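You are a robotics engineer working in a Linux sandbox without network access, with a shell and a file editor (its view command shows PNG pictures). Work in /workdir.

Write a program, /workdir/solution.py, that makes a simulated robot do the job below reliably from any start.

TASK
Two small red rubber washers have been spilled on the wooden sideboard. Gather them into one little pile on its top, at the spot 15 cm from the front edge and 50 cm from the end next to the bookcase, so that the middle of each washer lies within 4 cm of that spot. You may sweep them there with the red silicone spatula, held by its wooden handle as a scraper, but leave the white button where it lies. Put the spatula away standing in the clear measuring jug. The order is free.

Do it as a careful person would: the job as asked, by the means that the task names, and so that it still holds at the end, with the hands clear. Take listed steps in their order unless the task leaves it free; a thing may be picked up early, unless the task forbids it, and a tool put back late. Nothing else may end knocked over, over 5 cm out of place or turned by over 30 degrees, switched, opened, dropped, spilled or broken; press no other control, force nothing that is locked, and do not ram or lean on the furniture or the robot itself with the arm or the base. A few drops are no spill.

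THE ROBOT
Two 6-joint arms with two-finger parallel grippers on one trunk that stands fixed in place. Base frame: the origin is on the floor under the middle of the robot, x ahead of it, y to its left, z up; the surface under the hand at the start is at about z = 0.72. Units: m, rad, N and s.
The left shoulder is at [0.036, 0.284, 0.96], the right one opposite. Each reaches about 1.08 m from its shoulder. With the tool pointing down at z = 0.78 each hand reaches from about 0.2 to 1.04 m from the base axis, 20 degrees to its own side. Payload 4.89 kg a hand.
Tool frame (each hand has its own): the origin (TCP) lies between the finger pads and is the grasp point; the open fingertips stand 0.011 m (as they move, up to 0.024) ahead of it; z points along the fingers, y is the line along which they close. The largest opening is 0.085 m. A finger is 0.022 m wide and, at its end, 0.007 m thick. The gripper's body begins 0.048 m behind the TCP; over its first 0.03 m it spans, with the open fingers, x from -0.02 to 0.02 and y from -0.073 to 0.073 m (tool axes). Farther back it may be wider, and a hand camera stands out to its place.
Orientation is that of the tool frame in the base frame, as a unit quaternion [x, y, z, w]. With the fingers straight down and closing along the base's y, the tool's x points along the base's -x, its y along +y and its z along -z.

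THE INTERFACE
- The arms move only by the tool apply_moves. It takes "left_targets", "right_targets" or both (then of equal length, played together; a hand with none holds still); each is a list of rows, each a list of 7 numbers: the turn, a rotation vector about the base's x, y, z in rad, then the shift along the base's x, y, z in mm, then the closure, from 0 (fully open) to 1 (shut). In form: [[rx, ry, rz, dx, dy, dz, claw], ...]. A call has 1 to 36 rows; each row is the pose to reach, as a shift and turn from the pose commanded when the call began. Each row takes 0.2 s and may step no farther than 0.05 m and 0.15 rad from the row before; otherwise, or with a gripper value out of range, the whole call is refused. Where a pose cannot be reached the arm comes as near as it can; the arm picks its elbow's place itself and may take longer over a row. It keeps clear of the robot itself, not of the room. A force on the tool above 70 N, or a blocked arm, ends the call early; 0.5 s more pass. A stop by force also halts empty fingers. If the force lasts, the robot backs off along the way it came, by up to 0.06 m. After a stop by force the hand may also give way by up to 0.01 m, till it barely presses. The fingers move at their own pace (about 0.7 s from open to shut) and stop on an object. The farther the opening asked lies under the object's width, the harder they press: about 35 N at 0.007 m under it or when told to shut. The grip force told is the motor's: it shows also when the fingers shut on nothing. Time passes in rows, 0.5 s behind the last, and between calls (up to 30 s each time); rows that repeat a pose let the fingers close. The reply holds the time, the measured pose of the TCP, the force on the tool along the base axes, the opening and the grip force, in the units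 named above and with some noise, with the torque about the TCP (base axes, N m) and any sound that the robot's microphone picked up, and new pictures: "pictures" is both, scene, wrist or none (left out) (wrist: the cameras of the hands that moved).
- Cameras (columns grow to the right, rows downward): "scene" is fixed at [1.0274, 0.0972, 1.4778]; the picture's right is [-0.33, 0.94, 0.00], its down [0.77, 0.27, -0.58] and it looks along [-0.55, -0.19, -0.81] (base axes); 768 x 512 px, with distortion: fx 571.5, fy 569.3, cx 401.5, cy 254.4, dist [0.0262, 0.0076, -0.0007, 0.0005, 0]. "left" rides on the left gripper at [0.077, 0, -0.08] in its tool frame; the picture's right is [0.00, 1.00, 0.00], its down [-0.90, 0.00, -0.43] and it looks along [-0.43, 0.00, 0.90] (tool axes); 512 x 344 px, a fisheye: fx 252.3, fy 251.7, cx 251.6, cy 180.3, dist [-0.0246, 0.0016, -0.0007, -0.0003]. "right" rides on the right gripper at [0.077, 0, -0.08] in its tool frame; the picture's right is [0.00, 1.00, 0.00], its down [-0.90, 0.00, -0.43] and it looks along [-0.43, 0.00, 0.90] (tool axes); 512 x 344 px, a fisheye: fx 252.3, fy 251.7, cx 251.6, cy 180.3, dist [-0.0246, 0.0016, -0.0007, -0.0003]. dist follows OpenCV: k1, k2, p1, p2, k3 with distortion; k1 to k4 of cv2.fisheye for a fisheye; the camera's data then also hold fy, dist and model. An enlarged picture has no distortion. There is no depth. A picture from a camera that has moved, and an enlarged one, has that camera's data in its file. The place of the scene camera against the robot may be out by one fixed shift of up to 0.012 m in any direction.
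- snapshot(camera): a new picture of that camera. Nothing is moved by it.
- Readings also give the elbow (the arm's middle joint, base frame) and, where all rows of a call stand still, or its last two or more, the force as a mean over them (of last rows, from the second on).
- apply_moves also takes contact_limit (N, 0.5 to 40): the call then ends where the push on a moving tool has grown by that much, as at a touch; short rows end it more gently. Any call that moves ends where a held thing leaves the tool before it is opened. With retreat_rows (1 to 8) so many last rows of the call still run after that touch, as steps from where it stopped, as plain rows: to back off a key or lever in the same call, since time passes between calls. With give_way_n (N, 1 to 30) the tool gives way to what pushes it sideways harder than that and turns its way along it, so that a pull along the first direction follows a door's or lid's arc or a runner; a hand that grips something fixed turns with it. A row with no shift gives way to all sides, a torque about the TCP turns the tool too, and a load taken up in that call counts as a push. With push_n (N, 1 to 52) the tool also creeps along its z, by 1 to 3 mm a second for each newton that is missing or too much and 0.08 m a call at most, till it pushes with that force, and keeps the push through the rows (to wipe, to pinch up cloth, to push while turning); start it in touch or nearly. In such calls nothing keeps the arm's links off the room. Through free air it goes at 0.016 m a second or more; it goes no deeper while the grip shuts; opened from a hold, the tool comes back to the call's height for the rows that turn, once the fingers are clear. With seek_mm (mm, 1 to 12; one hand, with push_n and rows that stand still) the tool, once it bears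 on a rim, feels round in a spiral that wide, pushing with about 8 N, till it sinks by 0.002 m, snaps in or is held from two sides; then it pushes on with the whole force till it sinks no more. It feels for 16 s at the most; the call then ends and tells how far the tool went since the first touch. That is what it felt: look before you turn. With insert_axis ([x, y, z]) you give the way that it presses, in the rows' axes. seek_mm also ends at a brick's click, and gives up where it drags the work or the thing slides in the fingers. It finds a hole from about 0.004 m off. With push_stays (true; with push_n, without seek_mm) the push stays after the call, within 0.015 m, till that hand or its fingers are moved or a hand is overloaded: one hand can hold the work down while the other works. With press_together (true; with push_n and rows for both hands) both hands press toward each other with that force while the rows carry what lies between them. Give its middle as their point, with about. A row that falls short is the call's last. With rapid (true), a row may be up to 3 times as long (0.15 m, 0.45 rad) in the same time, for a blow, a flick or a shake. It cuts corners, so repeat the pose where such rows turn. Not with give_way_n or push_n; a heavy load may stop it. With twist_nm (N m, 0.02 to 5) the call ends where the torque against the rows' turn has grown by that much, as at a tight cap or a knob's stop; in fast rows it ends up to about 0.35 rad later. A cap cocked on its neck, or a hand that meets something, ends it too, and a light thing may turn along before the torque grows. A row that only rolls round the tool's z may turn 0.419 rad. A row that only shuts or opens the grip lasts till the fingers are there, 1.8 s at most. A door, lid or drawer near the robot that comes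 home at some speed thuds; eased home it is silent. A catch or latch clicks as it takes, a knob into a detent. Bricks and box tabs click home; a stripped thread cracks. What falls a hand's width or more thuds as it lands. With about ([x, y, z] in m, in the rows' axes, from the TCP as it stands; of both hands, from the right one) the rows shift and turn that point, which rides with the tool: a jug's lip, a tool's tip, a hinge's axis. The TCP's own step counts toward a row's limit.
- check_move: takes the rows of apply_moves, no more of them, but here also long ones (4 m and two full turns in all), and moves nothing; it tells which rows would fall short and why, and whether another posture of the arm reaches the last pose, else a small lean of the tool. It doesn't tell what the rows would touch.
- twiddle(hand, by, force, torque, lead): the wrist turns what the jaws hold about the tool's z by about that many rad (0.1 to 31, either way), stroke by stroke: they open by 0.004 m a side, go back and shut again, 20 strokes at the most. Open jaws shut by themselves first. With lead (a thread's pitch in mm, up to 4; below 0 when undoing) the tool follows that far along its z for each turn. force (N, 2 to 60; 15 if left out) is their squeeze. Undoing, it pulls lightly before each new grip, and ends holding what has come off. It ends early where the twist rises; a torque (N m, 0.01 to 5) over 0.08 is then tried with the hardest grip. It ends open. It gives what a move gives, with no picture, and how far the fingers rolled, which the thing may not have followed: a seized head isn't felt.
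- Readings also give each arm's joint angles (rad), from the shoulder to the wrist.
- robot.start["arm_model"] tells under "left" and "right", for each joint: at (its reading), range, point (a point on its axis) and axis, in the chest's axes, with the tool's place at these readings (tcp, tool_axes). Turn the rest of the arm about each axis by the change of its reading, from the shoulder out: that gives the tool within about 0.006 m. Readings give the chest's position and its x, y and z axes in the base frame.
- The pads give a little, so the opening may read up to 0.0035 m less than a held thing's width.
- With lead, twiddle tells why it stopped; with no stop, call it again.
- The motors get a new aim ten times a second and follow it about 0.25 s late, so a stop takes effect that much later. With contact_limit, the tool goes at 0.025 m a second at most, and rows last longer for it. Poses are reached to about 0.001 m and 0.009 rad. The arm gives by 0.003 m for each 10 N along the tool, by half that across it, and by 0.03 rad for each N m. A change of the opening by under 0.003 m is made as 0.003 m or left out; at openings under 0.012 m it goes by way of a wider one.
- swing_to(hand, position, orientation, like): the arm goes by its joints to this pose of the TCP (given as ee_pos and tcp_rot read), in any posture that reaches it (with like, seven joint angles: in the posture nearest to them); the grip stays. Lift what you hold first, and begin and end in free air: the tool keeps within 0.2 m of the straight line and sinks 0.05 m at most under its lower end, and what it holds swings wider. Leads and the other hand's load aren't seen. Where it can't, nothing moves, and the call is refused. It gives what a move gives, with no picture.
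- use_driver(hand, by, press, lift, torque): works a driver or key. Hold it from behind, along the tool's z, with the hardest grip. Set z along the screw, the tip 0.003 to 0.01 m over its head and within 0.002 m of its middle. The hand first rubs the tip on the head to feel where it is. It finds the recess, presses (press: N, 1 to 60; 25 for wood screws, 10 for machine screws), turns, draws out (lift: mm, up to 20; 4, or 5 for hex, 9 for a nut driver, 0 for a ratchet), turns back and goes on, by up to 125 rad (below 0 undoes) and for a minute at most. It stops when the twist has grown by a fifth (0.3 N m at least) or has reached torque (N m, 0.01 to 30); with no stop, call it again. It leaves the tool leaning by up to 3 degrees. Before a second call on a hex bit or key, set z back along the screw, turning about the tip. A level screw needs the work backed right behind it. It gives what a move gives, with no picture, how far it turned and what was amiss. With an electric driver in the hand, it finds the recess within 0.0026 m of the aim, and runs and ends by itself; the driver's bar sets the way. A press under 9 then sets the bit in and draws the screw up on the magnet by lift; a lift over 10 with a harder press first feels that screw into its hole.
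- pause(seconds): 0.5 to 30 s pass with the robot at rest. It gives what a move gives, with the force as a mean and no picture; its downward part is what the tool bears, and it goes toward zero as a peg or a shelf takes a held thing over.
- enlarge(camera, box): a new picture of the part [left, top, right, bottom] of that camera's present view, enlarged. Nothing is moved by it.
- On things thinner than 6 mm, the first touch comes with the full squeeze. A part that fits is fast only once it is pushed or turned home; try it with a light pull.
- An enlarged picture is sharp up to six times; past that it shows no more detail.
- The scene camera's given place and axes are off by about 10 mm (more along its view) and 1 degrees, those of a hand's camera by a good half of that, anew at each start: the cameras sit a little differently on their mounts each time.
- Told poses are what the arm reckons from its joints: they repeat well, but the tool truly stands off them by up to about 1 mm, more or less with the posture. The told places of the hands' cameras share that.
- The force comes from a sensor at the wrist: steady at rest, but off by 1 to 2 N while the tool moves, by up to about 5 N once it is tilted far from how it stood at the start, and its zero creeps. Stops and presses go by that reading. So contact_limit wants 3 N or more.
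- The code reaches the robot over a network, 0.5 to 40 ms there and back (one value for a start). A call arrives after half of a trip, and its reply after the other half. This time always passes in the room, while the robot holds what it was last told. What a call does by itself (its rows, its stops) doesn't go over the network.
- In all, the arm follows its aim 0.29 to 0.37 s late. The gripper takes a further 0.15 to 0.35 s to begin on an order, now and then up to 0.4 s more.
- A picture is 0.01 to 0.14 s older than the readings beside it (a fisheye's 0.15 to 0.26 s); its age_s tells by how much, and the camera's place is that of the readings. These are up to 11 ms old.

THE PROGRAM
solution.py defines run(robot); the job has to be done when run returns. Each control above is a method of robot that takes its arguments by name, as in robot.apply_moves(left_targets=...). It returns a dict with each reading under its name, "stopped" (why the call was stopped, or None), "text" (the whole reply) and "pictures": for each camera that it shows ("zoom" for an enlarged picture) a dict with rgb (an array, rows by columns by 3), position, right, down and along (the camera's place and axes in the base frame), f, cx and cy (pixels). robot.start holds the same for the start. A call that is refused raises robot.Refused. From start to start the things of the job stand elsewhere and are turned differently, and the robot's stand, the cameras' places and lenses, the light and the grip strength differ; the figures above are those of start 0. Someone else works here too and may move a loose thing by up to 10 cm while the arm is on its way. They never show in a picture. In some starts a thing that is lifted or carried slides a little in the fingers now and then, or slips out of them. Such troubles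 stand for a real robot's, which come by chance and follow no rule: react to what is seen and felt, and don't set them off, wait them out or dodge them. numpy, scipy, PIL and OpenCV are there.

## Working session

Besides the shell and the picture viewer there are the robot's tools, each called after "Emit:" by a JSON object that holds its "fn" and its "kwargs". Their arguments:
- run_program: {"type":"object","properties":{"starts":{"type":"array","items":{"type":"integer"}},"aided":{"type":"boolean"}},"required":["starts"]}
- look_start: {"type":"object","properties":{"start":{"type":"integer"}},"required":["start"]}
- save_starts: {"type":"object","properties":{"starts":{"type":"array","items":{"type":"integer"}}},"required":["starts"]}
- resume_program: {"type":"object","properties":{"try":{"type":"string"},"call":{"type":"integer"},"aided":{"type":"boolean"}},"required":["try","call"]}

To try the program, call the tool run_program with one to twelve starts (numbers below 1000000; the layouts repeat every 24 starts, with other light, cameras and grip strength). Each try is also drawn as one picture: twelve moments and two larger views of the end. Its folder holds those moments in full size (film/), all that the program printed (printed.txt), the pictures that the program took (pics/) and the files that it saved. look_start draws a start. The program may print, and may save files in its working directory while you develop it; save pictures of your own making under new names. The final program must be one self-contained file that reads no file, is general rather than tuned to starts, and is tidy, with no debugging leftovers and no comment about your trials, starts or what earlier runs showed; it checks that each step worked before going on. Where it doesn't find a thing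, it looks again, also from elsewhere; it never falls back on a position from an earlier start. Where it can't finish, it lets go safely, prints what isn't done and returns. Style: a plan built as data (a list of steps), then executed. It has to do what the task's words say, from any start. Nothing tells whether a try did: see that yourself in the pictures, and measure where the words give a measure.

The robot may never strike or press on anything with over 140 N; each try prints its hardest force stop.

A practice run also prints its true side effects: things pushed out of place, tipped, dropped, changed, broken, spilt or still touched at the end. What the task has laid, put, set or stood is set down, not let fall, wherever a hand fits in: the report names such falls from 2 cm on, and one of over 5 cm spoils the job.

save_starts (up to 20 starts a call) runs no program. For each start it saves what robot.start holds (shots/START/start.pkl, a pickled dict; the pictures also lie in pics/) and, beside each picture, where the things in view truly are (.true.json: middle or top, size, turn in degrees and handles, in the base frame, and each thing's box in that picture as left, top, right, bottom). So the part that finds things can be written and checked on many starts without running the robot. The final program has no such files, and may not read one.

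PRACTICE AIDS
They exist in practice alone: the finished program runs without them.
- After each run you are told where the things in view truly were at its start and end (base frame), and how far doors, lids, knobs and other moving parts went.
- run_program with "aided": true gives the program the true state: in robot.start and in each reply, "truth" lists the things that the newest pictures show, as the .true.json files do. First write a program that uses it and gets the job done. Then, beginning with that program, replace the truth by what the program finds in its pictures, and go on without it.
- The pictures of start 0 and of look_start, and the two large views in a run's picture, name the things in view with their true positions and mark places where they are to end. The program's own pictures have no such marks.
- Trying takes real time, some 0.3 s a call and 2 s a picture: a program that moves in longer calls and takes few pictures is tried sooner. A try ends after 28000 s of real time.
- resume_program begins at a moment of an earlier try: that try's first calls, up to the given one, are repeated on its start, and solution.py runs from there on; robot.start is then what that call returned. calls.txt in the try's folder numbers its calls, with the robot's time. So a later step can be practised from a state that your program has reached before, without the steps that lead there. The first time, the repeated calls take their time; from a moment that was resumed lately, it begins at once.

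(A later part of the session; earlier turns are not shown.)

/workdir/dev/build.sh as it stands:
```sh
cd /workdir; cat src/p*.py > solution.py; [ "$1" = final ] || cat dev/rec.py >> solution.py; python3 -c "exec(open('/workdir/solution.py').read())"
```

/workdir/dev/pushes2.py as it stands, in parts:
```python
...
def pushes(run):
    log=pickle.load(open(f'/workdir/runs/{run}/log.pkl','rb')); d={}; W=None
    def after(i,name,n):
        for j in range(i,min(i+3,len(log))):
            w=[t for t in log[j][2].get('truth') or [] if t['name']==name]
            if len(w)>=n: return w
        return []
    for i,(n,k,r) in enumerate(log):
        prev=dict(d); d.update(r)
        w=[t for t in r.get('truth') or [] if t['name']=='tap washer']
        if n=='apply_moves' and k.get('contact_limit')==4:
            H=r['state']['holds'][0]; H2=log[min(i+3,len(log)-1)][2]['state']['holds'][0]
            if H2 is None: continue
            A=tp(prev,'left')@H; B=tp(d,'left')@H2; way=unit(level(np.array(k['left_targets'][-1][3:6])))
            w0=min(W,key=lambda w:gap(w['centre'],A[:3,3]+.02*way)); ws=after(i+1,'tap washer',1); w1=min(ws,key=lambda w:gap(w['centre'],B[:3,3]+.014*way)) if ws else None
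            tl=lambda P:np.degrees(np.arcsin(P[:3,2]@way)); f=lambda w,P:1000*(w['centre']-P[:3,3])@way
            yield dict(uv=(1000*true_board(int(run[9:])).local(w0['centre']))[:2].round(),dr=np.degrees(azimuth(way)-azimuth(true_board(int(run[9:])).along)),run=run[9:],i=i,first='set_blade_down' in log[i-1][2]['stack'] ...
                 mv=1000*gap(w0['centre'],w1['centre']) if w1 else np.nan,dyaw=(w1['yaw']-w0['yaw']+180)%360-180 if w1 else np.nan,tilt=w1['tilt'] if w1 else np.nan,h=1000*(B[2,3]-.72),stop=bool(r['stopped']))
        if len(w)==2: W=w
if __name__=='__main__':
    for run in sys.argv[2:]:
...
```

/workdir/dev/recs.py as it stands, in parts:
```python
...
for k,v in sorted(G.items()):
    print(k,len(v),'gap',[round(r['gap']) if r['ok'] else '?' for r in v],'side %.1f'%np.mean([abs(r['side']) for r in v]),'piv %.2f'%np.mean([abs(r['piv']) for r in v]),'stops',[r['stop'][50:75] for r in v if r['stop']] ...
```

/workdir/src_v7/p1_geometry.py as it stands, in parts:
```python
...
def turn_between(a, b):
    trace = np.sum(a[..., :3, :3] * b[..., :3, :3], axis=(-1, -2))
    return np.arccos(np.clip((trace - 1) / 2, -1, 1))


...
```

Emit:
{"fn": "run_program", "kwargs": {"starts": [132,133,134,135,136,137,138,139,140,141,142,143], "aided": true}}

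```text
start 132: the program ran to its end; ended at 910 s after 590 calls; force stops 0; side effects: bowl scraper is still touched; picture: runs/033_start132/film.png
truly, at the start (base frame, m): tap washer middle [0.621, -0.168, 0.722], turned -54.0 degrees; teak sideboard top top [0.971, 0.019, 0.72], turned -135.0 degrees; tap washer middle [0.786, -0.009, 0.722], turned 31.0 degrees; silicone spatula middle [0.799, 0.102, 0.726], turned -130.0 degrees; metronome rod middle [0.486, -0.373, 0.855], turned to 0.0 degrees (shut -32.0, open 32.0); metronome middle [0.53, -0.417, 0.825], turned -135.0 degrees; metronome catch middle [0.481, -0.368, 0.782], slid to 0.0 (shut 0.0, open 0.04); coat button middle [0.699, -0.362, 0.722], turned 45.0 degrees; metronome key middle [0.476, -0.471, 0.75], turned to 0.0 degrees (shut 0.0, open 360.0); top teak sideboard drawer middle [0.551, -0.306, 0.597], slid to 0.0 (shut 0.0, open 0.338)
truly, at the end (base frame, m): tap washer middle [0.727, -0.063, 0.722], turned -50.0 degrees; teak sideboard top top [0.971, 0.019, 0.72], turned -135.0 degrees; tap washer middle [0.679, -0.041, 0.722], turned 42.0 degrees; silicone spatula middle [0.722, -0.067, 0.875], turned -162.0 degrees; water jug top [0.937, -0.106, 0.724], turned -127.0 degrees; measuring jug middle [0.928, -0.117, 0.792], turned -127.0 degrees; coat button middle [0.699, -0.362, 0.722], turned 45.0 degrees; metronome rod middle [0.486, -0.373, 0.855], turned to 0.0 degrees (shut -32.0, open 32.0); metronome catch middle [0.481, -0.368, 0.782], slid to 0.0 (shut 0.0, open 0.04); metronome middle [0.53, -0.417, 0.825], turned -135.0 degrees; book middle [0.338, -0.687, 1.216], turned -135.0 degrees
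truly, parts that move: metronome rod turns from -32 (shut) to 32 (open) degrees: 0 at the start, 0 to 0 on the way, 0 at the end; metronome catch slides from 0 (shut) to 40 (open) mm: 0 at the start, 0 to 0 on the way, 0 at the end; metronome key turns from 0 (shut) to 360 (open) degrees: 0 at the start, 0 to 0 on the way, 0 at the end; top teak sideboard drawer slides from 0 (shut) to 338 (open) mm: 0 at the start, 0 to 0 on the way, 0 at the end; record player tone arm turns from 0 (shut) to 44 (open) degrees: 0 at the start, 0 to 0 on the way, 0 at the end; right teak sideboard door turns from 0 (shut) to 108 (open) degrees: 0 at the start, 0 to 0 on the way, 0 at the end; middle teak sideboard drawer slides from 0 (shut) to 338 (open) mm: 0 at the start, 0 to 0 on the way, 0 at the end

start 133: the program ran to its end; ended at 920 s after 532 calls; force stops 0; side effects: bowl scraper is still touched; picture: runs/033_start133/film.png
truly, at the start (base frame, m): tap washer middle [0.354, -0.402, 0.722], turned 130.0 degrees; teak sideboard top top [0.971, 0.019, 0.72], turned -135.0 degrees; tap washer middle [0.628, -0.13, 0.722], turned 93.0 degrees; silicone spatula middle [0.732, -0.073, 0.726], turned -45.0 degrees; water jug top [0.938, 0.105, 0.724], turned -115.0 degrees; metronome rod middle [0.486, -0.373, 0.855], turned to 0.0 degrees (shut -32.0, open 32.0); metronome middle [0.53, -0.417, 0.825], turned -135.0 degrees; metronome key middle [0.476, -0.471, 0.75], turned to 0.0 degrees (shut 0.0, open 360.0); metronome catch middle [0.481, -0.368, 0.782], slid to 0.0 (shut 0.0, open 0.04); coat button middle [0.665, -0.395, 0.722], turned 45.0 degrees; top teak sideboard drawer middle [0.551, -0.306, 0.597], slid to 0.0 (shut 0.0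, open 0.338); measuring jug middle [0.931, 0.091, 0.792], turned -115.0 degrees
truly, at the end (base frame, m): tap washer middle [0.58, -0.247, 0.722], turned 69.0 degrees; teak sideboard top top [0.971, 0.019, 0.72], turned -135.0 degrees; tap washer middle [0.814, -0.046, 0.722], turned 85.0 degrees; silicone spatula middle [0.818, -0.028, 0.875], turned 79.0 degrees; water jug top [0.938, 0.105, 0.724], turned -115.0 degrees; measuring jug middle [0.931, 0.091, 0.792], turned -115.0 degrees; book middle [0.338, -0.687, 1.216], turned -135.0 degrees
truly, parts that move: metronome rod turns from -32 (shut) to 32 (open) degrees: 0 at the start, 0 to 0 on the way, 0 at the end; metronome key turns from 0 (shut) to 360 (open) degrees: 0 at the start, 0 to 0 on the way, 0 at the end; metronome catch slides from 0 (shut) to 40 (open) mm: 0 at the start, 0 to 0 on the way, 0 at the end; top teak sideboard drawer slides from 0 (shut) to 338 (open) mm: 0 at the start, 0 to 0 on the way, 0 at the end; record player tone arm turns from 0 (shut) to 44 (open) degrees: 0 at the start, 0 to 0 on the way, 0 at the end; right teak sideboard door turns from 0 (shut) to 108 (open) degrees: 0 at the start, 0 to 0 on the way, 0 at the end; middle teak sideboard drawer slides from 0 (shut) to 338 (open) mm: 0 at the start, 0 to 0 on the way, 0 at the end

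start 134: the program ran to its end; ended at 908 s after 559 calls; force stops 0; side effects: bowl scraper is still touched; picture: runs/033_start134/film.png
truly, at the start (base frame, m): tap washer middle [0.503, -0.272, 0.722], turned -38.0 degrees; teak sideboard top top [0.971, 0.019, 0.72], turned -135.0 degrees; tap washer middle [0.786, -0.013, 0.722], turned 21.0 degrees; silicone spatula middle [0.912, 0.007, 0.726], turned 135.0 degrees; water jug top [0.919, 0.186, 0.724], turned 52.0 degrees; metronome rod middle [0.486, -0.373, 0.855], turned to 0.0 degrees (shut -32.0, open 32.0); metronome middle [0.53, -0.417, 0.825], turned -135.0 degrees; metronome catch middle [0.481, -0.368, 0.782], slid to 0.0 (shut 0.0, open 0.04); coat button middle [0.771, -0.29, 0.722], turned 45.0 degrees; top teak sideboard drawer middle [0.551, -0.306, 0.597], slid to 0.0 (shut 0.0, open 0.338); measuring jug middle [0.928, 0.197, 0.792], turned 52.0 degrees
truly, at the end (base frame, m): tap washer middle [0.788, -0.172, 0.722], turned -32.0 degrees; teak sideboard top top [0.971, 0.019, 0.72], turned -135.0 degrees; tap washer middle [0.843, -0.061, 0.722], turned 31.0 degrees; silicone spatula middle [0.777, -0.173, 0.876], turned -153.0 degrees; coat button middle [0.771, -0.29, 0.722], turned 45.0 degrees; metronome rod middle [0.486, -0.373, 0.855], turned to 0.0 degrees (shut -32.0, open 32.0); metronome middle [0.53, -0.417, 0.825], turned -135.0 degrees; metronome catch middle [0.481, -0.368, 0.782], slid to 0.0 (shut 0.0, open 0.04); measuring jug middle [0.928, 0.197, 0.792], turned 52.0 degrees; book middle [0.338, -0.687, 1.216], turned -135.0 degrees
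truly, parts that move: metronome rod turns from -32 (shut) to 32 (open) degrees: 0 at the start, 0 to 0 on the way, 0 at the end; metronome catch slides from 0 (shut) to 40 (open) mm: 0 at the start, 0 to 0 on the way, 0 at the end; top teak sideboard drawer slides from 0 (shut) to 338 (open) mm: 0 at the start, 0 to 0 on the way, 0 at the end; record player tone arm turns from 0 (shut) to 44 (open) degrees: 0 at the start, 0 to 0 on the way, 0 at the end; metronome key turns from 0 (shut) to 360 (open) degrees: 0 at the start, 0 to 0 on the way, 0 at the end; right teak sideboard door turns from 0 (shut) to 108 (open) degrees: 0 at the start, 0 to 0 on the way, 0 at the end; middle teak sideboard drawer slides from 0 (shut) to 338 (open) mm: 0 at the start, 0 to 0 on the way, 0 at the end

start 135: the program ran to its end; ended at 910 s after 604 calls; force stops 0; side effects: bowl scraper is still touched; picture: runs/033_start135/film.png
truly, at the start (base frame, m): tap washer middle [0.558, -0.193, 0.722], turned -141.0 degrees; teak sideboard top top [0.935, -0.016, 0.72], turned -135.0 degrees; tap washer middle [0.809, 0.058, 0.722], turned 106.0 degrees; silicone spatula middle [0.739, -0.08, 0.726], turned -44.0 degrees; water jug top [0.988, -0.005, 0.724], turned -66.0 degrees; metronome rod middle [0.451, -0.409, 0.855], turned to 0.0 degrees (shut -32.0, open 32.0); metronome middle [0.495, -0.453, 0.825], turned -135.0 degrees; coat button middle [0.688, -0.373, 0.722], turned 45.0 degrees; metronome catch middle [0.445, -0.403, 0.782], slid to 0.0 (shut 0.0, open 0.04); top teak sideboard drawer middle [0.516, -0.342, 0.597], slid to 0.0 (shut 0.0, open 0.338)
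truly, at the end (base frame, m): tap washer middle [0.508, -0.253, 0.722], turned -165.0 degrees; teak sideboard top top [0.935, -0.016, 0.72], turned -135.0 degrees; tap washer middle [0.73, -0.141, 0.722], turned -167.0 degrees; silicone spatula middle [0.686, -0.192, 0.876], turned 32.0 degrees; water jug top [0.988, -0.005, 0.724], turned -66.0 degrees; coat button middle [0.688, -0.373, 0.722], turned 45.0 degrees; metronome rod middle [0.451, -0.409, 0.855], turned to 0.0 degrees (shut -32.0, open 32.0); metronome middle [0.495, -0.453, 0.825], turned -135.0 degrees; metronome catch middle [0.445, -0.403, 0.782], slid to 0.0 (shut 0.0, open 0.04); measuring jug middle [0.994, -0.019, 0.792], turned -66.0 degrees; top teak sideboard drawer middle [0.516, -0.342, 0.597], slid to 0.0 (shut 0.0, open 0.338); metronome key middle [0.441, -0.507, 0.75], turned to 0.0 degrees (shut 0.0, open 360.0)
truly, parts that move: metronome rod turns from -32 (shut) to 32 (open) degrees: 0 at the start, 0 to 0 on the way, 0 at the end; metronome catch slides from 0 (shut) to 40 (open) mm: 0 at the start, 0 to 0 on the way, 0 at the end; top teak sideboard drawer slides from 0 (shut) to 338 (open) mm: 0 at the start, 0 to 0 on the way, 0 at the end; record player tone arm turns from 0 (shut) to 44 (open) degrees: 0 at the start, 0 to 0 on the way, 0 at the end; metronome key turns from 0 (shut) to 360 (open) degrees: 0 at the start, 0 to 0 on the way, 0 at the end; right teak sideboard door turns from 0 (shut) to 108 (open) degrees: 0 at the start, 0 to 0 on the way, 0 at the end; middle teak sideboard drawer slides from 0 (shut) to 338 (open) mm: 0 at the start, 0 to 0 on the way, 0 at the end

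start 136: the program ran to its end; ended at 921 s after 607 calls; force stops 0; side effects: bowl scraper is still touched; picture: runs/033_start136/film.png
truly, at the start (base frame, m): tap washer middle [0.554, -0.24, 0.722], turned -114.0 degrees; teak sideboard top top [0.936, -0.016, 0.72], turned -135.0 degrees; tap washer middle [0.62, -0.145, 0.722], turned 108.0 degrees; silicone spatula middle [0.76, -0.145, 0.726], turned 135.0 degrees; metronome rod middle [0.451, -0.409, 0.855], turned to 0.0 degrees (shut -32.0, open 32.0); metronome middle [0.495, -0.453, 0.825], turned -135.0 degrees; metronome catch middle [0.445, -0.403, 0.782], slid to 0.0 (shut 0.0, open 0.04); measuring jug middle [0.841, -0.047, 0.792], turned -28.0 degrees; coat button middle [0.619, -0.442, 0.722], turned 45.0 degrees; metronome key middle [0.441, -0.506, 0.75], turned to 0.0 degrees (shut 0.0, open 360.0); top teak sideboard drawer middle [0.516, -0.341, 0.597], slid to 0.0 (shut 0.0, open 0.338)
truly, at the end (base frame, m): tap washer middle [0.582, -0.197, 0.722], turned -153.0 degrees; teak sideboard top top [0.936, -0.016, 0.72], turned -135.0 degrees; tap washer middle [0.664, -0.133, 0.722], turned 76.0 degrees; silicone spatula middle [0.662, -0.137, 0.877], turned -113.0 degrees; water jug top [0.828, -0.04, 0.724], turned -28.0 degrees; measuring jug middle [0.841, -0.047, 0.792], turned -28.0 degrees; metronome rod middle [0.451, -0.409, 0.855], turned to 0.0 degrees (shut -32.0, open 32.0); metronome catch middle [0.445, -0.403, 0.782], slid to 0.0 (shut 0.0, open 0.04); coat button middle [0.619, -0.442, 0.722], turned 45.0 degrees; metronome middle [0.495, -0.453, 0.825], turned -135.0 degrees
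truly, parts that move: metronome rod turns from -32 (shut) to 32 (open) degrees: 0 at the start, 0 to 0 on the way, 0 at the end; metronome catch slides from 0 (shut) to 40 (open) mm: 0 at the start, 0 to 0 on the way, 0 at the end; metronome key turns from 0 (shut) to 360 (open) degrees: 0 at the start, 0 to 0 on the way, 0 at the end; top teak sideboard drawer slides from 0 (shut) to 338 (open) mm: 0 at the start, 0 to 0 on the way, 0 at the end; record player tone arm turns from 0 (shut) to 44 (open) degrees: 0 at the start, 0 to 0 on the way, 0 at the end; right teak sideboard door turns from 0 (shut) to 108 (open) degrees: 0 at the start, 0 to 0 on the way, 0 at the end; middle teak sideboard drawer slides from 0 (shut) to 338 (open) mm: 0 at the start, 0 to 0 on the way, 0 at the end

start 137: the program ran to its end; ended at 900 s after 538 calls; force stops 0; side effects: bowl scraper is still touched; picture: runs/033_start137/film.png
truly, at the start (base frame, m): tap washer middle [0.533, -0.233, 0.722], turned -46.0 degrees; teak sideboard top top [0.971, 0.019, 0.72], turned -135.0 degrees; tap washer middle [0.701, -0.054, 0.722], turned 162.0 degrees; silicone spatula middle [0.769, -0.014, 0.726], turned 132.0 degrees; water jug top [1.009, 0.058, 0.724], turned -152.0 degrees; metronome rod middle [0.486, -0.373, 0.855], turned to 0.0 degrees (shut -32.0, open 32.0); metronome catch middle [0.481, -0.368, 0.782], slid to 0.0 (shut 0.0, open 0.04); metronome middle [0.53, -0.417, 0.825], turned -135.0 degrees; metronome key middle [0.476, -0.471, 0.75], turned to 0.0 degrees (shut 0.0, open 360.0); coat button middle [0.704, -0.357, 0.722], turned 45.0 degrees; top teak sideboard drawer middle [0.551, -0.306, 0.597], slid to 0.0 (shut 0.0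, open 0.338)
truly, at the end (base frame, m): tap washer middle [0.785, -0.011, 0.722], turned -3.0 degrees; teak sideboard top top [0.971, 0.019, 0.72], turned -135.0 degrees; tap washer middle [0.779, 0.014, 0.722], turned -160.0 degrees; silicone spatula middle [0.801, -0.004, 0.876], turned 28.0 degrees; measuring jug middle [0.996, 0.052, 0.792], turned -152.0 degrees; coat button middle [0.704, -0.357, 0.722], turned 45.0 degrees; book middle [0.338, -0.687, 1.216], turned -135.0 degrees
truly, parts that move: metronome rod turns from -32 (shut) to 32 (open) degrees: 0 at the start, 0 to 0 on the way, 0 at the end; metronome catch slides from 0 (shut) to 40 (open) mm: 0 at the start, 0 to 0 on the way, 0 at the end; metronome key turns from 0 (shut) to 360 (open) degrees: 0 at the start, 0 to 0 on the way, 0 at the end; top teak sideboard drawer slides from 0 (shut) to 338 (open) mm: 0 at the start, 0 to 0 on the way, 0 at the end; record player tone arm turns from 0 (shut) to 44 (open) degrees: 0 at the start, 0 to 0 on the way, 0 at the end; right teak sideboard door turns from 0 (shut) to 108 (open) degrees: 0 at the start, 0 to 0 on the way, 0 at the end; middle teak sideboard drawer slides from 0 (shut) to 338 (open) mm: 0 at the start, 0 to 0 on the way, 0 at the end

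start 138: the program ran to its end; ended at 928 s after 584 calls; force stops 0; side effects: bowl scraper is still touched; picture: runs/033_start138/film.png
truly, at the start (base frame, m): tap washer middle [0.568, -0.188, 0.722], turned 7.0 degrees; teak sideboard top top [1.006, 0.054, 0.72], turned -135.0 degrees; tap washer middle [0.778, 0.035, 0.722], turned 139.0 degrees; silicone spatula middle [0.935, -0.012, 0.726], turned -147.0 degrees; water jug top [1.062, 0.242, 0.724], turned 144.0 degrees; metronome rod middle [0.522, -0.338, 0.855], turned to 0.0 degrees (shut -32.0, open 32.0); metronome catch middle [0.516, -0.332, 0.782], slid to 0.0 (shut 0.0, open 0.04); metronome middle [0.566, -0.382, 0.825], turned -135.0 degrees; metronome key middle [0.512, -0.436, 0.75], turned to 0.0 degrees (shut 0.0, open 360.0); top teak sideboard drawer middle [0.587, -0.271, 0.597], slid to 0.0 (shut 0.0, open 0.338); coat button middle [0.831, -0.23, 0.722], turned 45.0 degrees; measuring jug middle [1.05, 0.25, 0.792], turned 144.0 degrees
truly, at the end (base frame, m): tap washer middle [0.802, 0.013, 0.722], turned -6.0 degrees; teak sideboard top top [1.006, 0.054, 0.72], turned -135.0 degrees; tap washer middle [0.659, -0.181, 0.722], turned 169.0 degrees; silicone spatula middle [0.789, 0.001, 0.876], turned -136.0 degrees; water jug top [1.062, 0.242, 0.724], turned 144.0 degrees; coat button middle [0.831, -0.23, 0.722], turned 45.0 degrees; measuring jug middle [1.05, 0.25, 0.792], turned 144.0 degrees; book middle [0.374, -0.651, 1.216], turned -135.0 degrees; book middle [0.364, -0.675, 1.215], turned -135.0 degrees; book middle [0.346, -0.685, 1.219], turned -135.0 degrees
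truly, parts that move: metronome rod turns from -32 (shut) to 32 (open) degrees: 0 at the start, 0 to 0 on the way, 0 at the end; metronome catch slides from 0 (shut) to 40 (open) mm: 0 at the start, 0 to 0 on the way, 0 at the end; metronome key turns from 0 (shut) to 360 (open) degrees: 0 at the start, 0 to 0 on the way, 0 at the end; top teak sideboard drawer slides from 0 (shut) to 338 (open) mm: 0 at the start, 0 to 0 on the way, 0 at the end; record player tone arm turns from 0 (shut) to 44 (open) degrees: 0 at the start, 0 to 0 on the way, 0 at the end; right teak sideboard door turns from 0 (shut) to 108 (open) degrees: 0 at the start, 0 to 0 on the way, 0 at the end; middle teak sideboard drawer slides from 0 (shut) to 338 (open) mm: 0 at the start, 0 to 0 on the way, 0 at the end

start 139: the program ran to its end; ended at 871 s after 518 calls; force stops 1, the hardest at 70 N; side effects: none; picture: runs/033_start139/film.png
truly, at the start (base frame, m): tap washer middle [0.522, -0.236, 0.722], turned -63.0 degrees; teak sideboard top top [1.006, 0.054, 0.72], turned -135.0 degrees; tap washer middle [0.765, 0.004, 0.722], turned 67.0 degrees; silicone spatula middle [0.94, 0.139, 0.726], turned -56.0 degrees; water jug top [1.066, 0.242, 0.724], turned -16.0 degrees; metronome rod middle [0.522, -0.338, 0.855], turned to 0.0 degrees (shut -32.0, open 32.0); metronome catch middle [0.516, -0.332, 0.782], slid to 0.0 (shut 0.0, open 0.04); metronome middle [0.566, -0.382, 0.825], turned -135.0 degrees; metronome key middle [0.512, -0.436, 0.75], turned to 0.0 degrees (shut 0.0, open 360.0); coat button middle [0.826, -0.235, 0.722], turned 45.0 degrees; top teak sideboard drawer middle [0.587, -0.271, 0.597], slid to 0.0 (shut 0.0, open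 0.338)
truly, at the end (base frame, m): tap washer middle [0.577, -0.17, 0.722], turned -54.0 degrees; teak sideboard top top [1.006, 0.054, 0.72], turned -135.0 degrees; tap washer middle [0.821, 0.084, 0.722], turned 105.0 degrees; silicone spatula middle [0.604, -0.092, 0.727], turned -54.0 degrees; water jug top [1.066, 0.242, 0.724], turned -16.0 degrees; coat button middle [0.826, -0.235, 0.722], turned 45.0 degrees; metronome catch middle [0.516, -0.332, 0.782], slid to 0.0 (shut 0.0, open 0.04); top teak sideboard drawer middle [0.587, -0.271, 0.597], slid to 0.0 (shut 0.0, open 0.338); metronome rod middle [0.522, -0.338, 0.855], turned to 0.0 degrees (shut -32.0, open 32.0); metronome middle [0.566, -0.382, 0.825], turned -135.0 degrees; metronome key middle [0.512, -0.436, 0.75], turned to 0.0 degrees (shut 0.0, open 360.0); middle teak sideboard drawer middle [0.587, -0.271, 0.431], slid to 0.0 (shut 0.0, open 0.338); book middle [0.374, -0.651, 1.216], turned -135.0 degrees; book middle [0.364, -0.675, 1.215], turned -135.0 degrees; book middle [0.346, -0.685, 1.219], turned -135.0 degrees
truly, parts that move: metronome rod turns from -32 (shut) to 32 (open) degrees: 0 at the start, 0 to 0 on the way, 0 at the end; metronome catch slides from 0 (shut) to 40 (open) mm: 0 at the start, 0 to 0 on the way, 0 at the end; metronome key turns from 0 (shut) to 360 (open) degrees: 0 at the start, 0 to 0 on the way, 0 at the end; top teak sideboard drawer slides from 0 (shut) to 338 (open) mm: 0 at the start, 0 to 0 on the way, 0 at the end; right teak sideboard door turns from 0 (shut) to 108 (open) degrees: 0 at the start, 0 to 0 on the way, 0 at the end; record player tone arm turns from 0 (shut) to 44 (open) degrees: 0 at the start, 0 to 0 on the way, 0 at the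 end; middle teak sideboard drawer slides from 0 (shut) to 338 (open) mm: 0 at the start, 0 to 0 on the way, 0 at the end

start 140: the program ran to its end; ended at 907 s after 626 calls; force stops 0; side effects: none; picture: runs/033_start140/film.png
truly, at the start (base frame, m): tap washer middle [0.505, -0.274, 0.722], turned -39.0 degrees; teak sideboard top top [0.971, 0.019, 0.72], turned -135.0 degrees; tap washer middle [0.683, -0.085, 0.722], turned -67.0 degrees; silicone spatula middle [0.782, -0.201, 0.726], turned -131.0 degrees; water jug top [1.049, 0.21, 0.724], turned 154.0 degrees; metronome middle [0.53, -0.417, 0.825], turned -135.0 degrees; metronome rod middle [0.486, -0.373, 0.855], turned to 0.0 degrees (shut -32.0, open 32.0); coat button middle [0.651, -0.409, 0.722], turned 45.0 degrees; metronome catch middle [0.481, -0.368, 0.782], slid to 0.0 (shut 0.0, open 0.04); metronome key middle [0.476, -0.471, 0.75], turned to 0.0 degrees (shut 0.0, open 360.0); top teak sideboard drawer middle [0.551, -0.306, 0.597], slid to 0.0 (shut 0.0, open 0.338)
truly, at the end (base frame, m): tap washer middle [0.594, -0.22, 0.722], turned -17.0 degrees; teak sideboard top top [0.971, 0.019, 0.72], turned -135.0 degrees; silicone spatula middle [0.55, -0.116, 0.726], turned -53.0 degrees; water jug top [1.049, 0.21, 0.724], turned 154.0 degrees; metronome rod middle [0.486, -0.373, 0.855], turned to 0.0 degrees (shut -32.0, open 32.0); metronome catch middle [0.481, -0.368, 0.782], slid to 0.0 (shut 0.0, open 0.04); metronome middle [0.53, -0.417, 0.825], turned -135.0 degrees; coat button middle [0.651, -0.409, 0.722], turned 45.0 degrees; book middle [0.338, -0.687, 1.216], turned -135.0 degrees
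truly, parts that move: metronome rod turns from -32 (shut) to 32 (open) degrees: 0 at the start, 0 to 0 on the way, 0 at the end; metronome catch slides from 0 (shut) to 40 (open) mm: 0 at the start, 0 to 0 on the way, 0 at the end; metronome key turns from 0 (shut) to 360 (open) degrees: 0 at the start, 0 to 0 on the way, 0 at the end; top teak sideboard drawer slides from 0 (shut) to 338 (open) mm: 0 at the start, 0 to 0 on the way, 0 at the end; record player tone arm turns from 0 (shut) to 44 (open) degrees: 0 at the start, 0 to 0 on the way, 0 at the end; middle teak sideboard drawer slides from 0 (shut) to 338 (open) mm: 0 at the start, 0 to 0 on the way, 0 at the end

start 141: the program ran to its end; ended at 945 s after 644 calls; force stops 0; side effects: bowl scraper is still touched; picture: runs/033_start141/film.png
truly, at the start (base frame, m): tap washer middle [0.536, 0.202, 0.722], turned 154.0 degrees; teak sideboard top top [0.673, 0.7, 0.72], turned -90.0 degrees; tap washer middle [0.554, 0.301, 0.722], turned 145.0 degrees; silicone spatula middle [0.536, 0.579, 0.726], turned -139.0 degrees; water jug top [0.796, 0.743, 0.724], turned -64.0 degrees; metronome rod middle [0.608, 0.08, 0.855], turned to 0.0 degrees (shut -32.0, open 32.0); metronome catch middle [0.6, 0.08, 0.782], slid to 0.0 (shut 0.0, open 0.04); metronome middle [0.67, 0.08, 0.825], turned -90.0 degrees; metronome key middle [0.67, 0.004, 0.75], turned to 0.0 degrees (shut 0.0, open 360.0); coat button middle [0.75, 0.209, 0.722], turned 90.0 degrees; top teak sideboard drawer middle [0.606, 0.174, 0.597], slid to 0.0 (shut 0.0, open 0.338)
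truly, at the end (base frame, m): tap washer middle [0.631, 0.588, 0.722], turned 111.0 degrees; teak sideboard top top [0.673, 0.7, 0.72], turned -90.0 degrees; tap washer middle [0.632, 0.613, 0.722], turned 172.0 degrees; silicone spatula middle [0.63, 0.577, 0.876], turned -102.0 degrees; water jug top [0.796, 0.743, 0.724], turned -64.0 degrees; measuring jug middle [0.802, 0.73, 0.792], turned -64.0 degrees; book middle [0.725, -0.246, 1.216], turned -90.0 degrees; book middle [0.729, -0.29, 1.219], turned -90.0 degrees; book middle [0.735, -0.269, 1.215], turned -90.0 degrees; book middle [0.733, -0.218, 1.221], turned -90.0 degrees; book middle [0.729, -0.346, 1.208], turned -90.0 degrees; book middle [0.734, -0.314, 1.21], turned -90.0 degrees; book middle [0.728, -0.379, 1.218], turned -90.0 degrees; book middle [0.731, -0.406, 1.21], turned -90.0 degrees; book middle [0.728, -0.43, 1.212], turned -90.0 degrees; book middle [0.729, -0.453, 1.215], turned -90.0 degrees
truly, parts that move: metronome rod turns from -32 (shut) to 32 (open) degrees: 0 at the start, 0 to 0 on the way, 0 at the end; metronome catch slides from 0 (shut) to 40 (open) mm: 0 at the start, 0 to 0 on the way, 0 at the end; metronome key turns from 0 (shut) to 360 (open) degrees: 0 at the start, 0 to 0 on the way, 0 at the end; top teak sideboard drawer slides from 0 (shut) to 338 (open) mm: 0 at the start, 0 to 0 on the way, 0 at the end; right teak sideboard door turns from 0 (shut) to 108 (open) degrees: 0 at the start, 0 to 0 on the way, 0 at the end

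start 142: the program ran to its end; ended at 902 s after 610 calls; force stops 0; side effects: bowl scraper is still touched; picture: runs/033_start142/film.png
truly, at the start (base frame, m): tap washer middle [0.347, -0.456, 0.722], turned 109.0 degrees; teak sideboard top top [0.971, 0.019, 0.72], turned -135.0 degrees; tap washer middle [0.626, -0.15, 0.722], turned -26.0 degrees; silicone spatula middle [0.851, -0.177, 0.726], turned 82.0 degrees; water jug top [1.024, 0.044, 0.724], turned -118.0 degrees; metronome rod middle [0.486, -0.373, 0.855], turned to 0.0 degrees (shut -32.0, open 32.0); metronome middle [0.53, -0.417, 0.825], turned -135.0 degrees; metronome catch middle [0.481, -0.368, 0.782], slid to 0.0 (shut 0.0, open 0.04); metronome key middle [0.476, -0.471, 0.75], turned to 0.0 degrees (shut 0.0, open 360.0); coat button middle [0.692, -0.369, 0.722], turned 45.0 degrees; top teak sideboard drawer middle [0.551, -0.306, 0.597], slid to 0.0 (shut 0.0, open 0.338); measuring jug middle [1.017, 0.031, 0.792], turned -118.0 degrees
truly, at the end (base frame, m): tap washer middle [0.604, -0.215, 0.722], turned 131.0 degrees; teak sideboard top top [0.971, 0.019, 0.72], turned -135.0 degrees; tap washer middle [0.687, -0.129, 0.722], turned -27.0 degrees; silicone spatula middle [0.634, -0.127, 0.875], turned 21.0 degrees; water jug top [1.024, 0.044, 0.724], turned -118.0 degrees; metronome rod middle [0.486, -0.373, 0.855], turned to 0.0 degrees (shut -32.0, open 32.0); metronome catch middle [0.481, -0.368, 0.782], slid to 0.0 (shut 0.0, open 0.04); coat button middle [0.692, -0.369, 0.722], turned 45.0 degrees; metronome middle [0.53, -0.417, 0.825], turned -135.0 degrees; top teak sideboard drawer middle [0.551, -0.306, 0.597], slid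 to 0.0 (shut 0.0, open 0.338); metronome key middle [0.476, -0.471, 0.75], turned to 0.0 degrees (shut 0.0, open 360.0); book middle [0.338, -0.687, 1.216], turned -135.0 degrees
truly, parts that move: metronome rod turns from -32 (shut) to 32 (open) degrees: 0 at the start, 0 to 0 on the way, 0 at the end; metronome catch slides from 0 (shut) to 40 (open) mm: 0 at the start, 0 to 0 on the way, 0 at the end; metronome key turns from 0 (shut) to 360 (open) degrees: 0 at the start, 0 to 0 on the way, 0 at the end; top teak sideboard drawer slides from 0 (shut) to 338 (open) mm: 0 at the start, 0 to 0 on the way, 0 at the end; record player tone arm turns from 0 (shut) to 44 (open) degrees: 0 at the start, 0 to 0 on the way, 0 at the end; right teak sideboard door turns from 0 (shut) to 108 (open) degrees: 0 at the start, 0 to 0 on the way, 0 at the end

start 143: the program ran to its end; ended at 901 s after 546 calls; force stops 1, the hardest at 70 N; side effects: tap washer tipped; bowl scraper is still touched; picture: runs/033_start143/film.png
truly, at the start (base frame, m): tap washer middle [0.549, -0.229, 0.722], turned 45.0 degrees; teak sideboard top top [1.042, 0.09, 0.72], turned -135.0 degrees; tap washer middle [0.762, -0.016, 0.722], turned 45.0 degrees; silicone spatula middle [0.714, -0.093, 0.726], turned 130.0 degrees; metronome rod middle [0.557, -0.303, 0.855], turned to 0.0 degrees (shut -32.0, open 32.0); metronome catch middle [0.551, -0.297, 0.782], slid to 0.0 (shut 0.0, open 0.04); metronome middle [0.601, -0.347, 0.825], turned -135.0 degrees; metronome key middle [0.547, -0.401, 0.75], turned to 0.0 degrees (shut 0.0, open 360.0); measuring jug middle [0.946, 0.161, 0.792], turned 34.0 degrees; coat button middle [0.747, -0.313,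 0.722], turned 45.0 degrees; top teak sideboard drawer middle [0.622, -0.236, 0.597], slid to 0.0 (shut 0.0, open 0.338)
truly, at the end (base frame, m): tap washer middle [0.68, -0.172, 0.722], turned -165.0 degrees; teak sideboard top top [1.042, 0.09, 0.72], turned -135.0 degrees; tap washer middle [0.694, -0.142, 0.722], turned 54.0 degrees; silicone spatula middle [0.677, -0.165, 0.876], turned -112.0 degrees; metronome rod middle [0.557, -0.303, 0.855], turned to 0.0 degrees (shut -32.0, open 32.0); metronome catch middle [0.551, -0.297, 0.782], slid to 0.0 (shut 0.0, open 0.04); metronome middle [0.601, -0.347, 0.825], turned -135.0 degrees; coat button middle [0.747, -0.313, 0.722], turned 45.0 degrees; book middle [0.434, -0.602, 1.221], turned -135.0 degrees; book middle [0.409, -0.616, 1.216], turned -135.0 degrees; top teak sideboard drawer middle [0.622, -0.236, 0.597], slid to 0.0 (shut 0.0, open 0.338); book middle [0.399, -0.639, 1.215], turned -135.0 degrees; book middle [0.381, -0.65, 1.219], turned -135.0 degrees; book middle [0.368, -0.67, 1.21], turned -135.0 degrees; measuring jug middle [0.946, 0.161, 0.792], turned 34.0 degrees; book middle [0.341, -0.69, 1.208], turned -135.0 degrees
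truly, parts that move: metronome rod turns from -32 (shut) to 32 (open) degrees: 0 at the start, 0 to 0 on the way, 0 at the end; metronome catch slides from 0 (shut) to 40 (open) mm: 0 at the start, 0 to 0 on the way, 0 at the end; metronome key turns from 0 (shut) to 360 (open) degrees: 0 at the start, 0 to 0 on the way, 0 at the end; top teak sideboard drawer slides from 0 (shut) to 338 (open) mm: 0 at the start, 0 to 0 on the way, 0 at the end; middle teak sideboard drawer slides from 0 (shut) to 338 (open) mm: 0 at the start, 0 to 0 on the way, 0 at the end; right teak sideboard door turns from 0 (shut) to 108 (open) degrees: 0 at the start, 0 to 0 on the way, 0 at the end
```

```bash
cd /workdir && sh dev/build.sh && export OMP_NUM_THREADS=1; cat > dev/pushes3.py <<'EOF'
"""pushes3.py RUNS: statistics of pushes by setting"""
src=open('/workdir/dev/pushes2.py').read().split("if __name__")[0].replace("yield dict(","yield dict(par=r['state'].get('params'),why=r['stopped'] or '',piv=np.degrees(turn_between(H,H2)),"); exec(src)
import collections
ALL=[p for run in sys.argv[1:] for p in pushes(run)]
pickle.dump(ALL,open('/tmp/all.pkl','wb'))
for key in (lambda p:p['par'],lambda p:p['face'],lambda p:p['run']):
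    G=collections.defaultdict(list)
    for p in ALL: G[key(p)].append(p)
    for k in sorted(G):
        P=G[k]; print(k,len(P),'first',sum(p['first'] for p in P),'mv %.0f'%np.nanmedian([p['mv'] for p in P]),'gap>21',sum(p['a1']>21 for p in P),'>26',sum(p['a1']>26 for p in P),'<12',sum(p['a1']<12 for p in P),'unseen',sum(p['a1']!=p['a1'] for p in P),'piv %.2f'%np.mean([p['piv'] for p in P]),'>2',sum(p['piv']>2 for p in P),'stop',sum(p['stop'] for p in P),'yaw>20',sum(abs(p['dyaw'])>20 for p in P))
EOF
python3 dev/pushes3.py $(ls runs | grep ^033); python3 dev/flips.py $(ls runs | grep ^033) | cut -c1-200
```

```text
(-6, (0.3, 1.3), 2.5) 133 first 38 mv 17 gap>21 13 >26 4 <12 5 unseen 0 piv 0.91 >2 12 stop 3 yaw>20 1
(-6, (0.3, 1.3), 5) 118 first 46 mv 17 gap>21 11 >26 4 <12 3 unseen 0 piv 0.93 >2 7 stop 9 yaw>20 3
(-6, (0.7, 0.7), 2.5) 104 first 37 mv 19 gap>21 27 >26 7 <12 4 unseen 0 piv 1.27 >2 18 stop 7 yaw>20 1
(-6, (0.7, 0.7), 5) 143 first 54 mv 19 gap>21 13 >26 5 <12 1 unseen 1 piv 0.87 >2 5 stop 10 yaw>20 4
(-2, (0.3, 1.3), 2.5) 134 first 44 mv 17 gap>21 7 >26 2 <12 5 unseen 0 piv 0.84 >2 4 stop 0 yaw>20 5
(-2, (0.3, 1.3), 5) 188 first 57 mv 18 gap>21 17 >26 4 <12 11 unseen 0 piv 0.82 >2 13 stop 7 yaw>20 3
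(-2, (0.7, 0.7), 2.5) 138 first 48 mv 17 gap>21 22 >26 6 <12 16 unseen 0 piv 0.74 >2 6 stop 11 yaw>20 4
(-2, (0.7, 0.7), 5) 157 first 53 mv 18 gap>21 20 >26 9 <12 13 unseen 0 piv 0.83 >2 10 stop 4 yaw>20 4
b 276 first 181 mv 17 gap>21 19 >26 12 <12 25 unseen 1 piv 0.79 >2 15 stop 24 yaw>20 18
f 839 first 196 mv 18 gap>21 111 >26 29 <12 33 unseen 0 piv 0.91 >2 60 stop 27 yaw>20 7
132 110 first 37 mv 16 gap>21 3 >26 1 <12 13 unseen 0 piv 1.20 >2 11 stop 6 yaw>20 1
133 65 first 23 mv 22 gap>21 39 >26 12 <12 7 unseen 0 piv 0.93 >2 6 stop 3 yaw>20 5
134 113 first 28 mv 17 gap>21 1 >26 0 <12 22 unseen 0 piv 0.75 >2 3 stop 3 yaw>20 1
135 112 first 31 mv 18 gap>21 12 >26 3 <12 4 unseen 0 piv 0.87 >2 9 stop 7 yaw>20 2
136 107 first 38 mv 17 gap>21 4 >26 2 <12 0 unseen 0 piv 0.69 >2 2 stop 7 yaw>20 1
137 66 first 36 mv 16 gap>21 6 >26 1 <12 1 unseen 0 piv 0.93 >2 6 stop 3 yaw>20 1
138 88 first 32 mv 17 gap>21 2 >26 1 <12 2 unseen 0 piv 0.85 >2 5 stop 0 yaw>20 1
139 62 first 20 mv 19 gap>21 7 >26 7 <12 0 unseen 0 piv 0.93 >2 7 stop 1 yaw>20 4
140 79 first 36 mv 19 gap>21 18 >26 5 <12 0 unseen 0 piv 0.85 >2 5 stop 0 yaw>20 0
141 124 first 33 mv 17 gap>21 8 >26 2 <12 1 unseen 0 piv 0.80 >2 5 stop 8 yaw>20 1
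142 98 first 36 mv 18 gap>21 7 >26 1 <12 7 unseen 0 piv 0.82 >2 5 stop 8 yaw>20 7
143 91 first 27 mv 18 gap>21 23 >26 6 <12 1 unseen 1 piv 1.06 >2 11 stop 5 yaw>20 1
033_start132 between 425 426 [([394, 101, 2], 0), ([371, 80, 8], 32)]
    421 experiment>sweep>move 6 None None (array([388.8,  90.2,  21.7]), array([-0.05, -0.01, -1.  ])) [ 0.   1.4 -1.4] 0.0173
    422 sweep>travel>move 3 None None (array([411.8,  65.9,  22. ]), array([ 0.05, -0.1 , -0.99])) [ 0.2  0.8 -0.5] 0.0173
    423 [([398, 92, 2], 0), ([371, 79, 2], 0)]
    425 sweep>set_blade_down>move 30 3 stopped in row 16 (left hand): (array([410.1,  67.7,  -0.1]), array([ 0.04, -0.09, -0.99])) [-0.4  1.3  1.1] 0.0173
    426 experiment>sweep>move 18 4 stopped in row 16 (left hand): (array([400.7,  88.8,   0.7]), array([ 0.05, -0.09, -1.  ])) [0.7 1.5 0.1] 0.0173
033_start136 between 555 556 [([488, 138, 2], 0), ([467, 160, 6], 24)]
    551 [([480, 131, 2], 0), ([459, 153, 2], 1)]
    553 experiment>sweep>move 18 4 stopped in row 13 (left hand): (array([473.7, 126.4,   1.3]), array([-0.04, -0.02, -1.  ])) [-0.5  0.5  1.1] 0.0171
    554 [([486, 136, 2], 0), ([465, 157, 2], 1)]
    556 experiment>sweep>move 14 4 stopped in row 10 (left hand): (array([475.5, 127.6,   0.6]), array([-0.03, -0.02, -1.  ])) [ 0.8 -0.6  1.4] 0.0171
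033_start137 between 498 499 [([686, 123, 2], 0), ([701, 104, 8], 33)]
    495 sweep>travel>move 15 None None (array([660.9,  93. ,  22.1]), array([-0.02, -0.03, -1.  ])) [-0.6 -0.9 -0.4] 0.0175
    496 [([679, 116, 2], 0), ([696, 97, 2], 0)]
    498 sweep>set_blade_down>move 30 3 stopped in row 16 (left hand): (array([661.4,  92.8,   0.1]), array([-0.02, -0.03, -1.  ])) [-0.4 -0.4  0.2] 0.0175
    499 experiment>sweep>move 18 4 stopped in row 15 (left hand): (array([672.8, 110.3,   0.9]), array([-0.02, -0.02, -1.  ])) [-0.8 -0.5 -0.3] 0.0175
033_start138 between 227 228 [([589, 121, 2], 0), ([577, 95, 8], 34)]
    223 [([553, 128, 2], 1), ([548, 104, 2], 0)]
    225 experiment>sweep>move 14 4 None (array([554.5, 126.4,   1.7]), array([-0.1 ,  0.02, -0.99])) [ 0.2 -1.4  2.4] 0.0176
    226 [([571, 124, 2], 0), ([560, 97, 2], 0)]
    228 experiment>sweep>move 11 4 None (array([572.9, 121.2,   1.1]), array([-0.1 ,  0.02, -0.99])) [ 0.9 -1.5  3.1] 0.0176
033_start142 between 457 458 [([502, 157, 12], 111), ([641, 161, 2], 0)]
    453 experiment>sweep>move 6 None None (array([544.1, 155. ,  22.3]), array([ 0.1 , -0.03, -0.99])) [-0.3  0.4 -1.2] 0.0172
    454 sweep>travel>move 15 None None (array([545.7, 163.4,  21.9]), array([ 0.1 ,  0.02, -0.99])) [ 0.   1.4 -0.5] 0.0172
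    455 [([516, 157, 2], 0), ([641, 161, 2], 0)]
    457 sweep>set_blade_down>move 29 3 stopped in row 15 (left hand): (array([545.2, 162.9,  -0.2]), array([ 0.11,  0.02, -0.99])) [-0.5  0.4  0.6] 0.0172
    458 experiment>sweep>move 13 4 None (array([510.4, 157. ,   0.4]), array([ 0.1 ,  0.02, -1.  ])) [ 0.2  0.7 -0.6] 0.0172
033_start143 between 389 390 [([394, 167, 2], 180), ([601, 90, 2], 0)]
    385 [([362, 155, 2], 0), ([601, 90, 2], 0)]
    387 experiment>sweep>move 18 4 None (array([367.7, 155.6,   0.9]), array([-0.04, -0.01, -1.  ])) [ 0.8 -0.1 -0.1] 0.0173
    388 [([381, 162, 2], 0), ([601, 90, 2], 0)]
    390 experiment>sweep>move 19 4 None (array([388.6, 160.4,   0.8]), array([-0.03, -0.01, -1.  ])) [ 0.3 -0.3 -0.3] 0.0173
```

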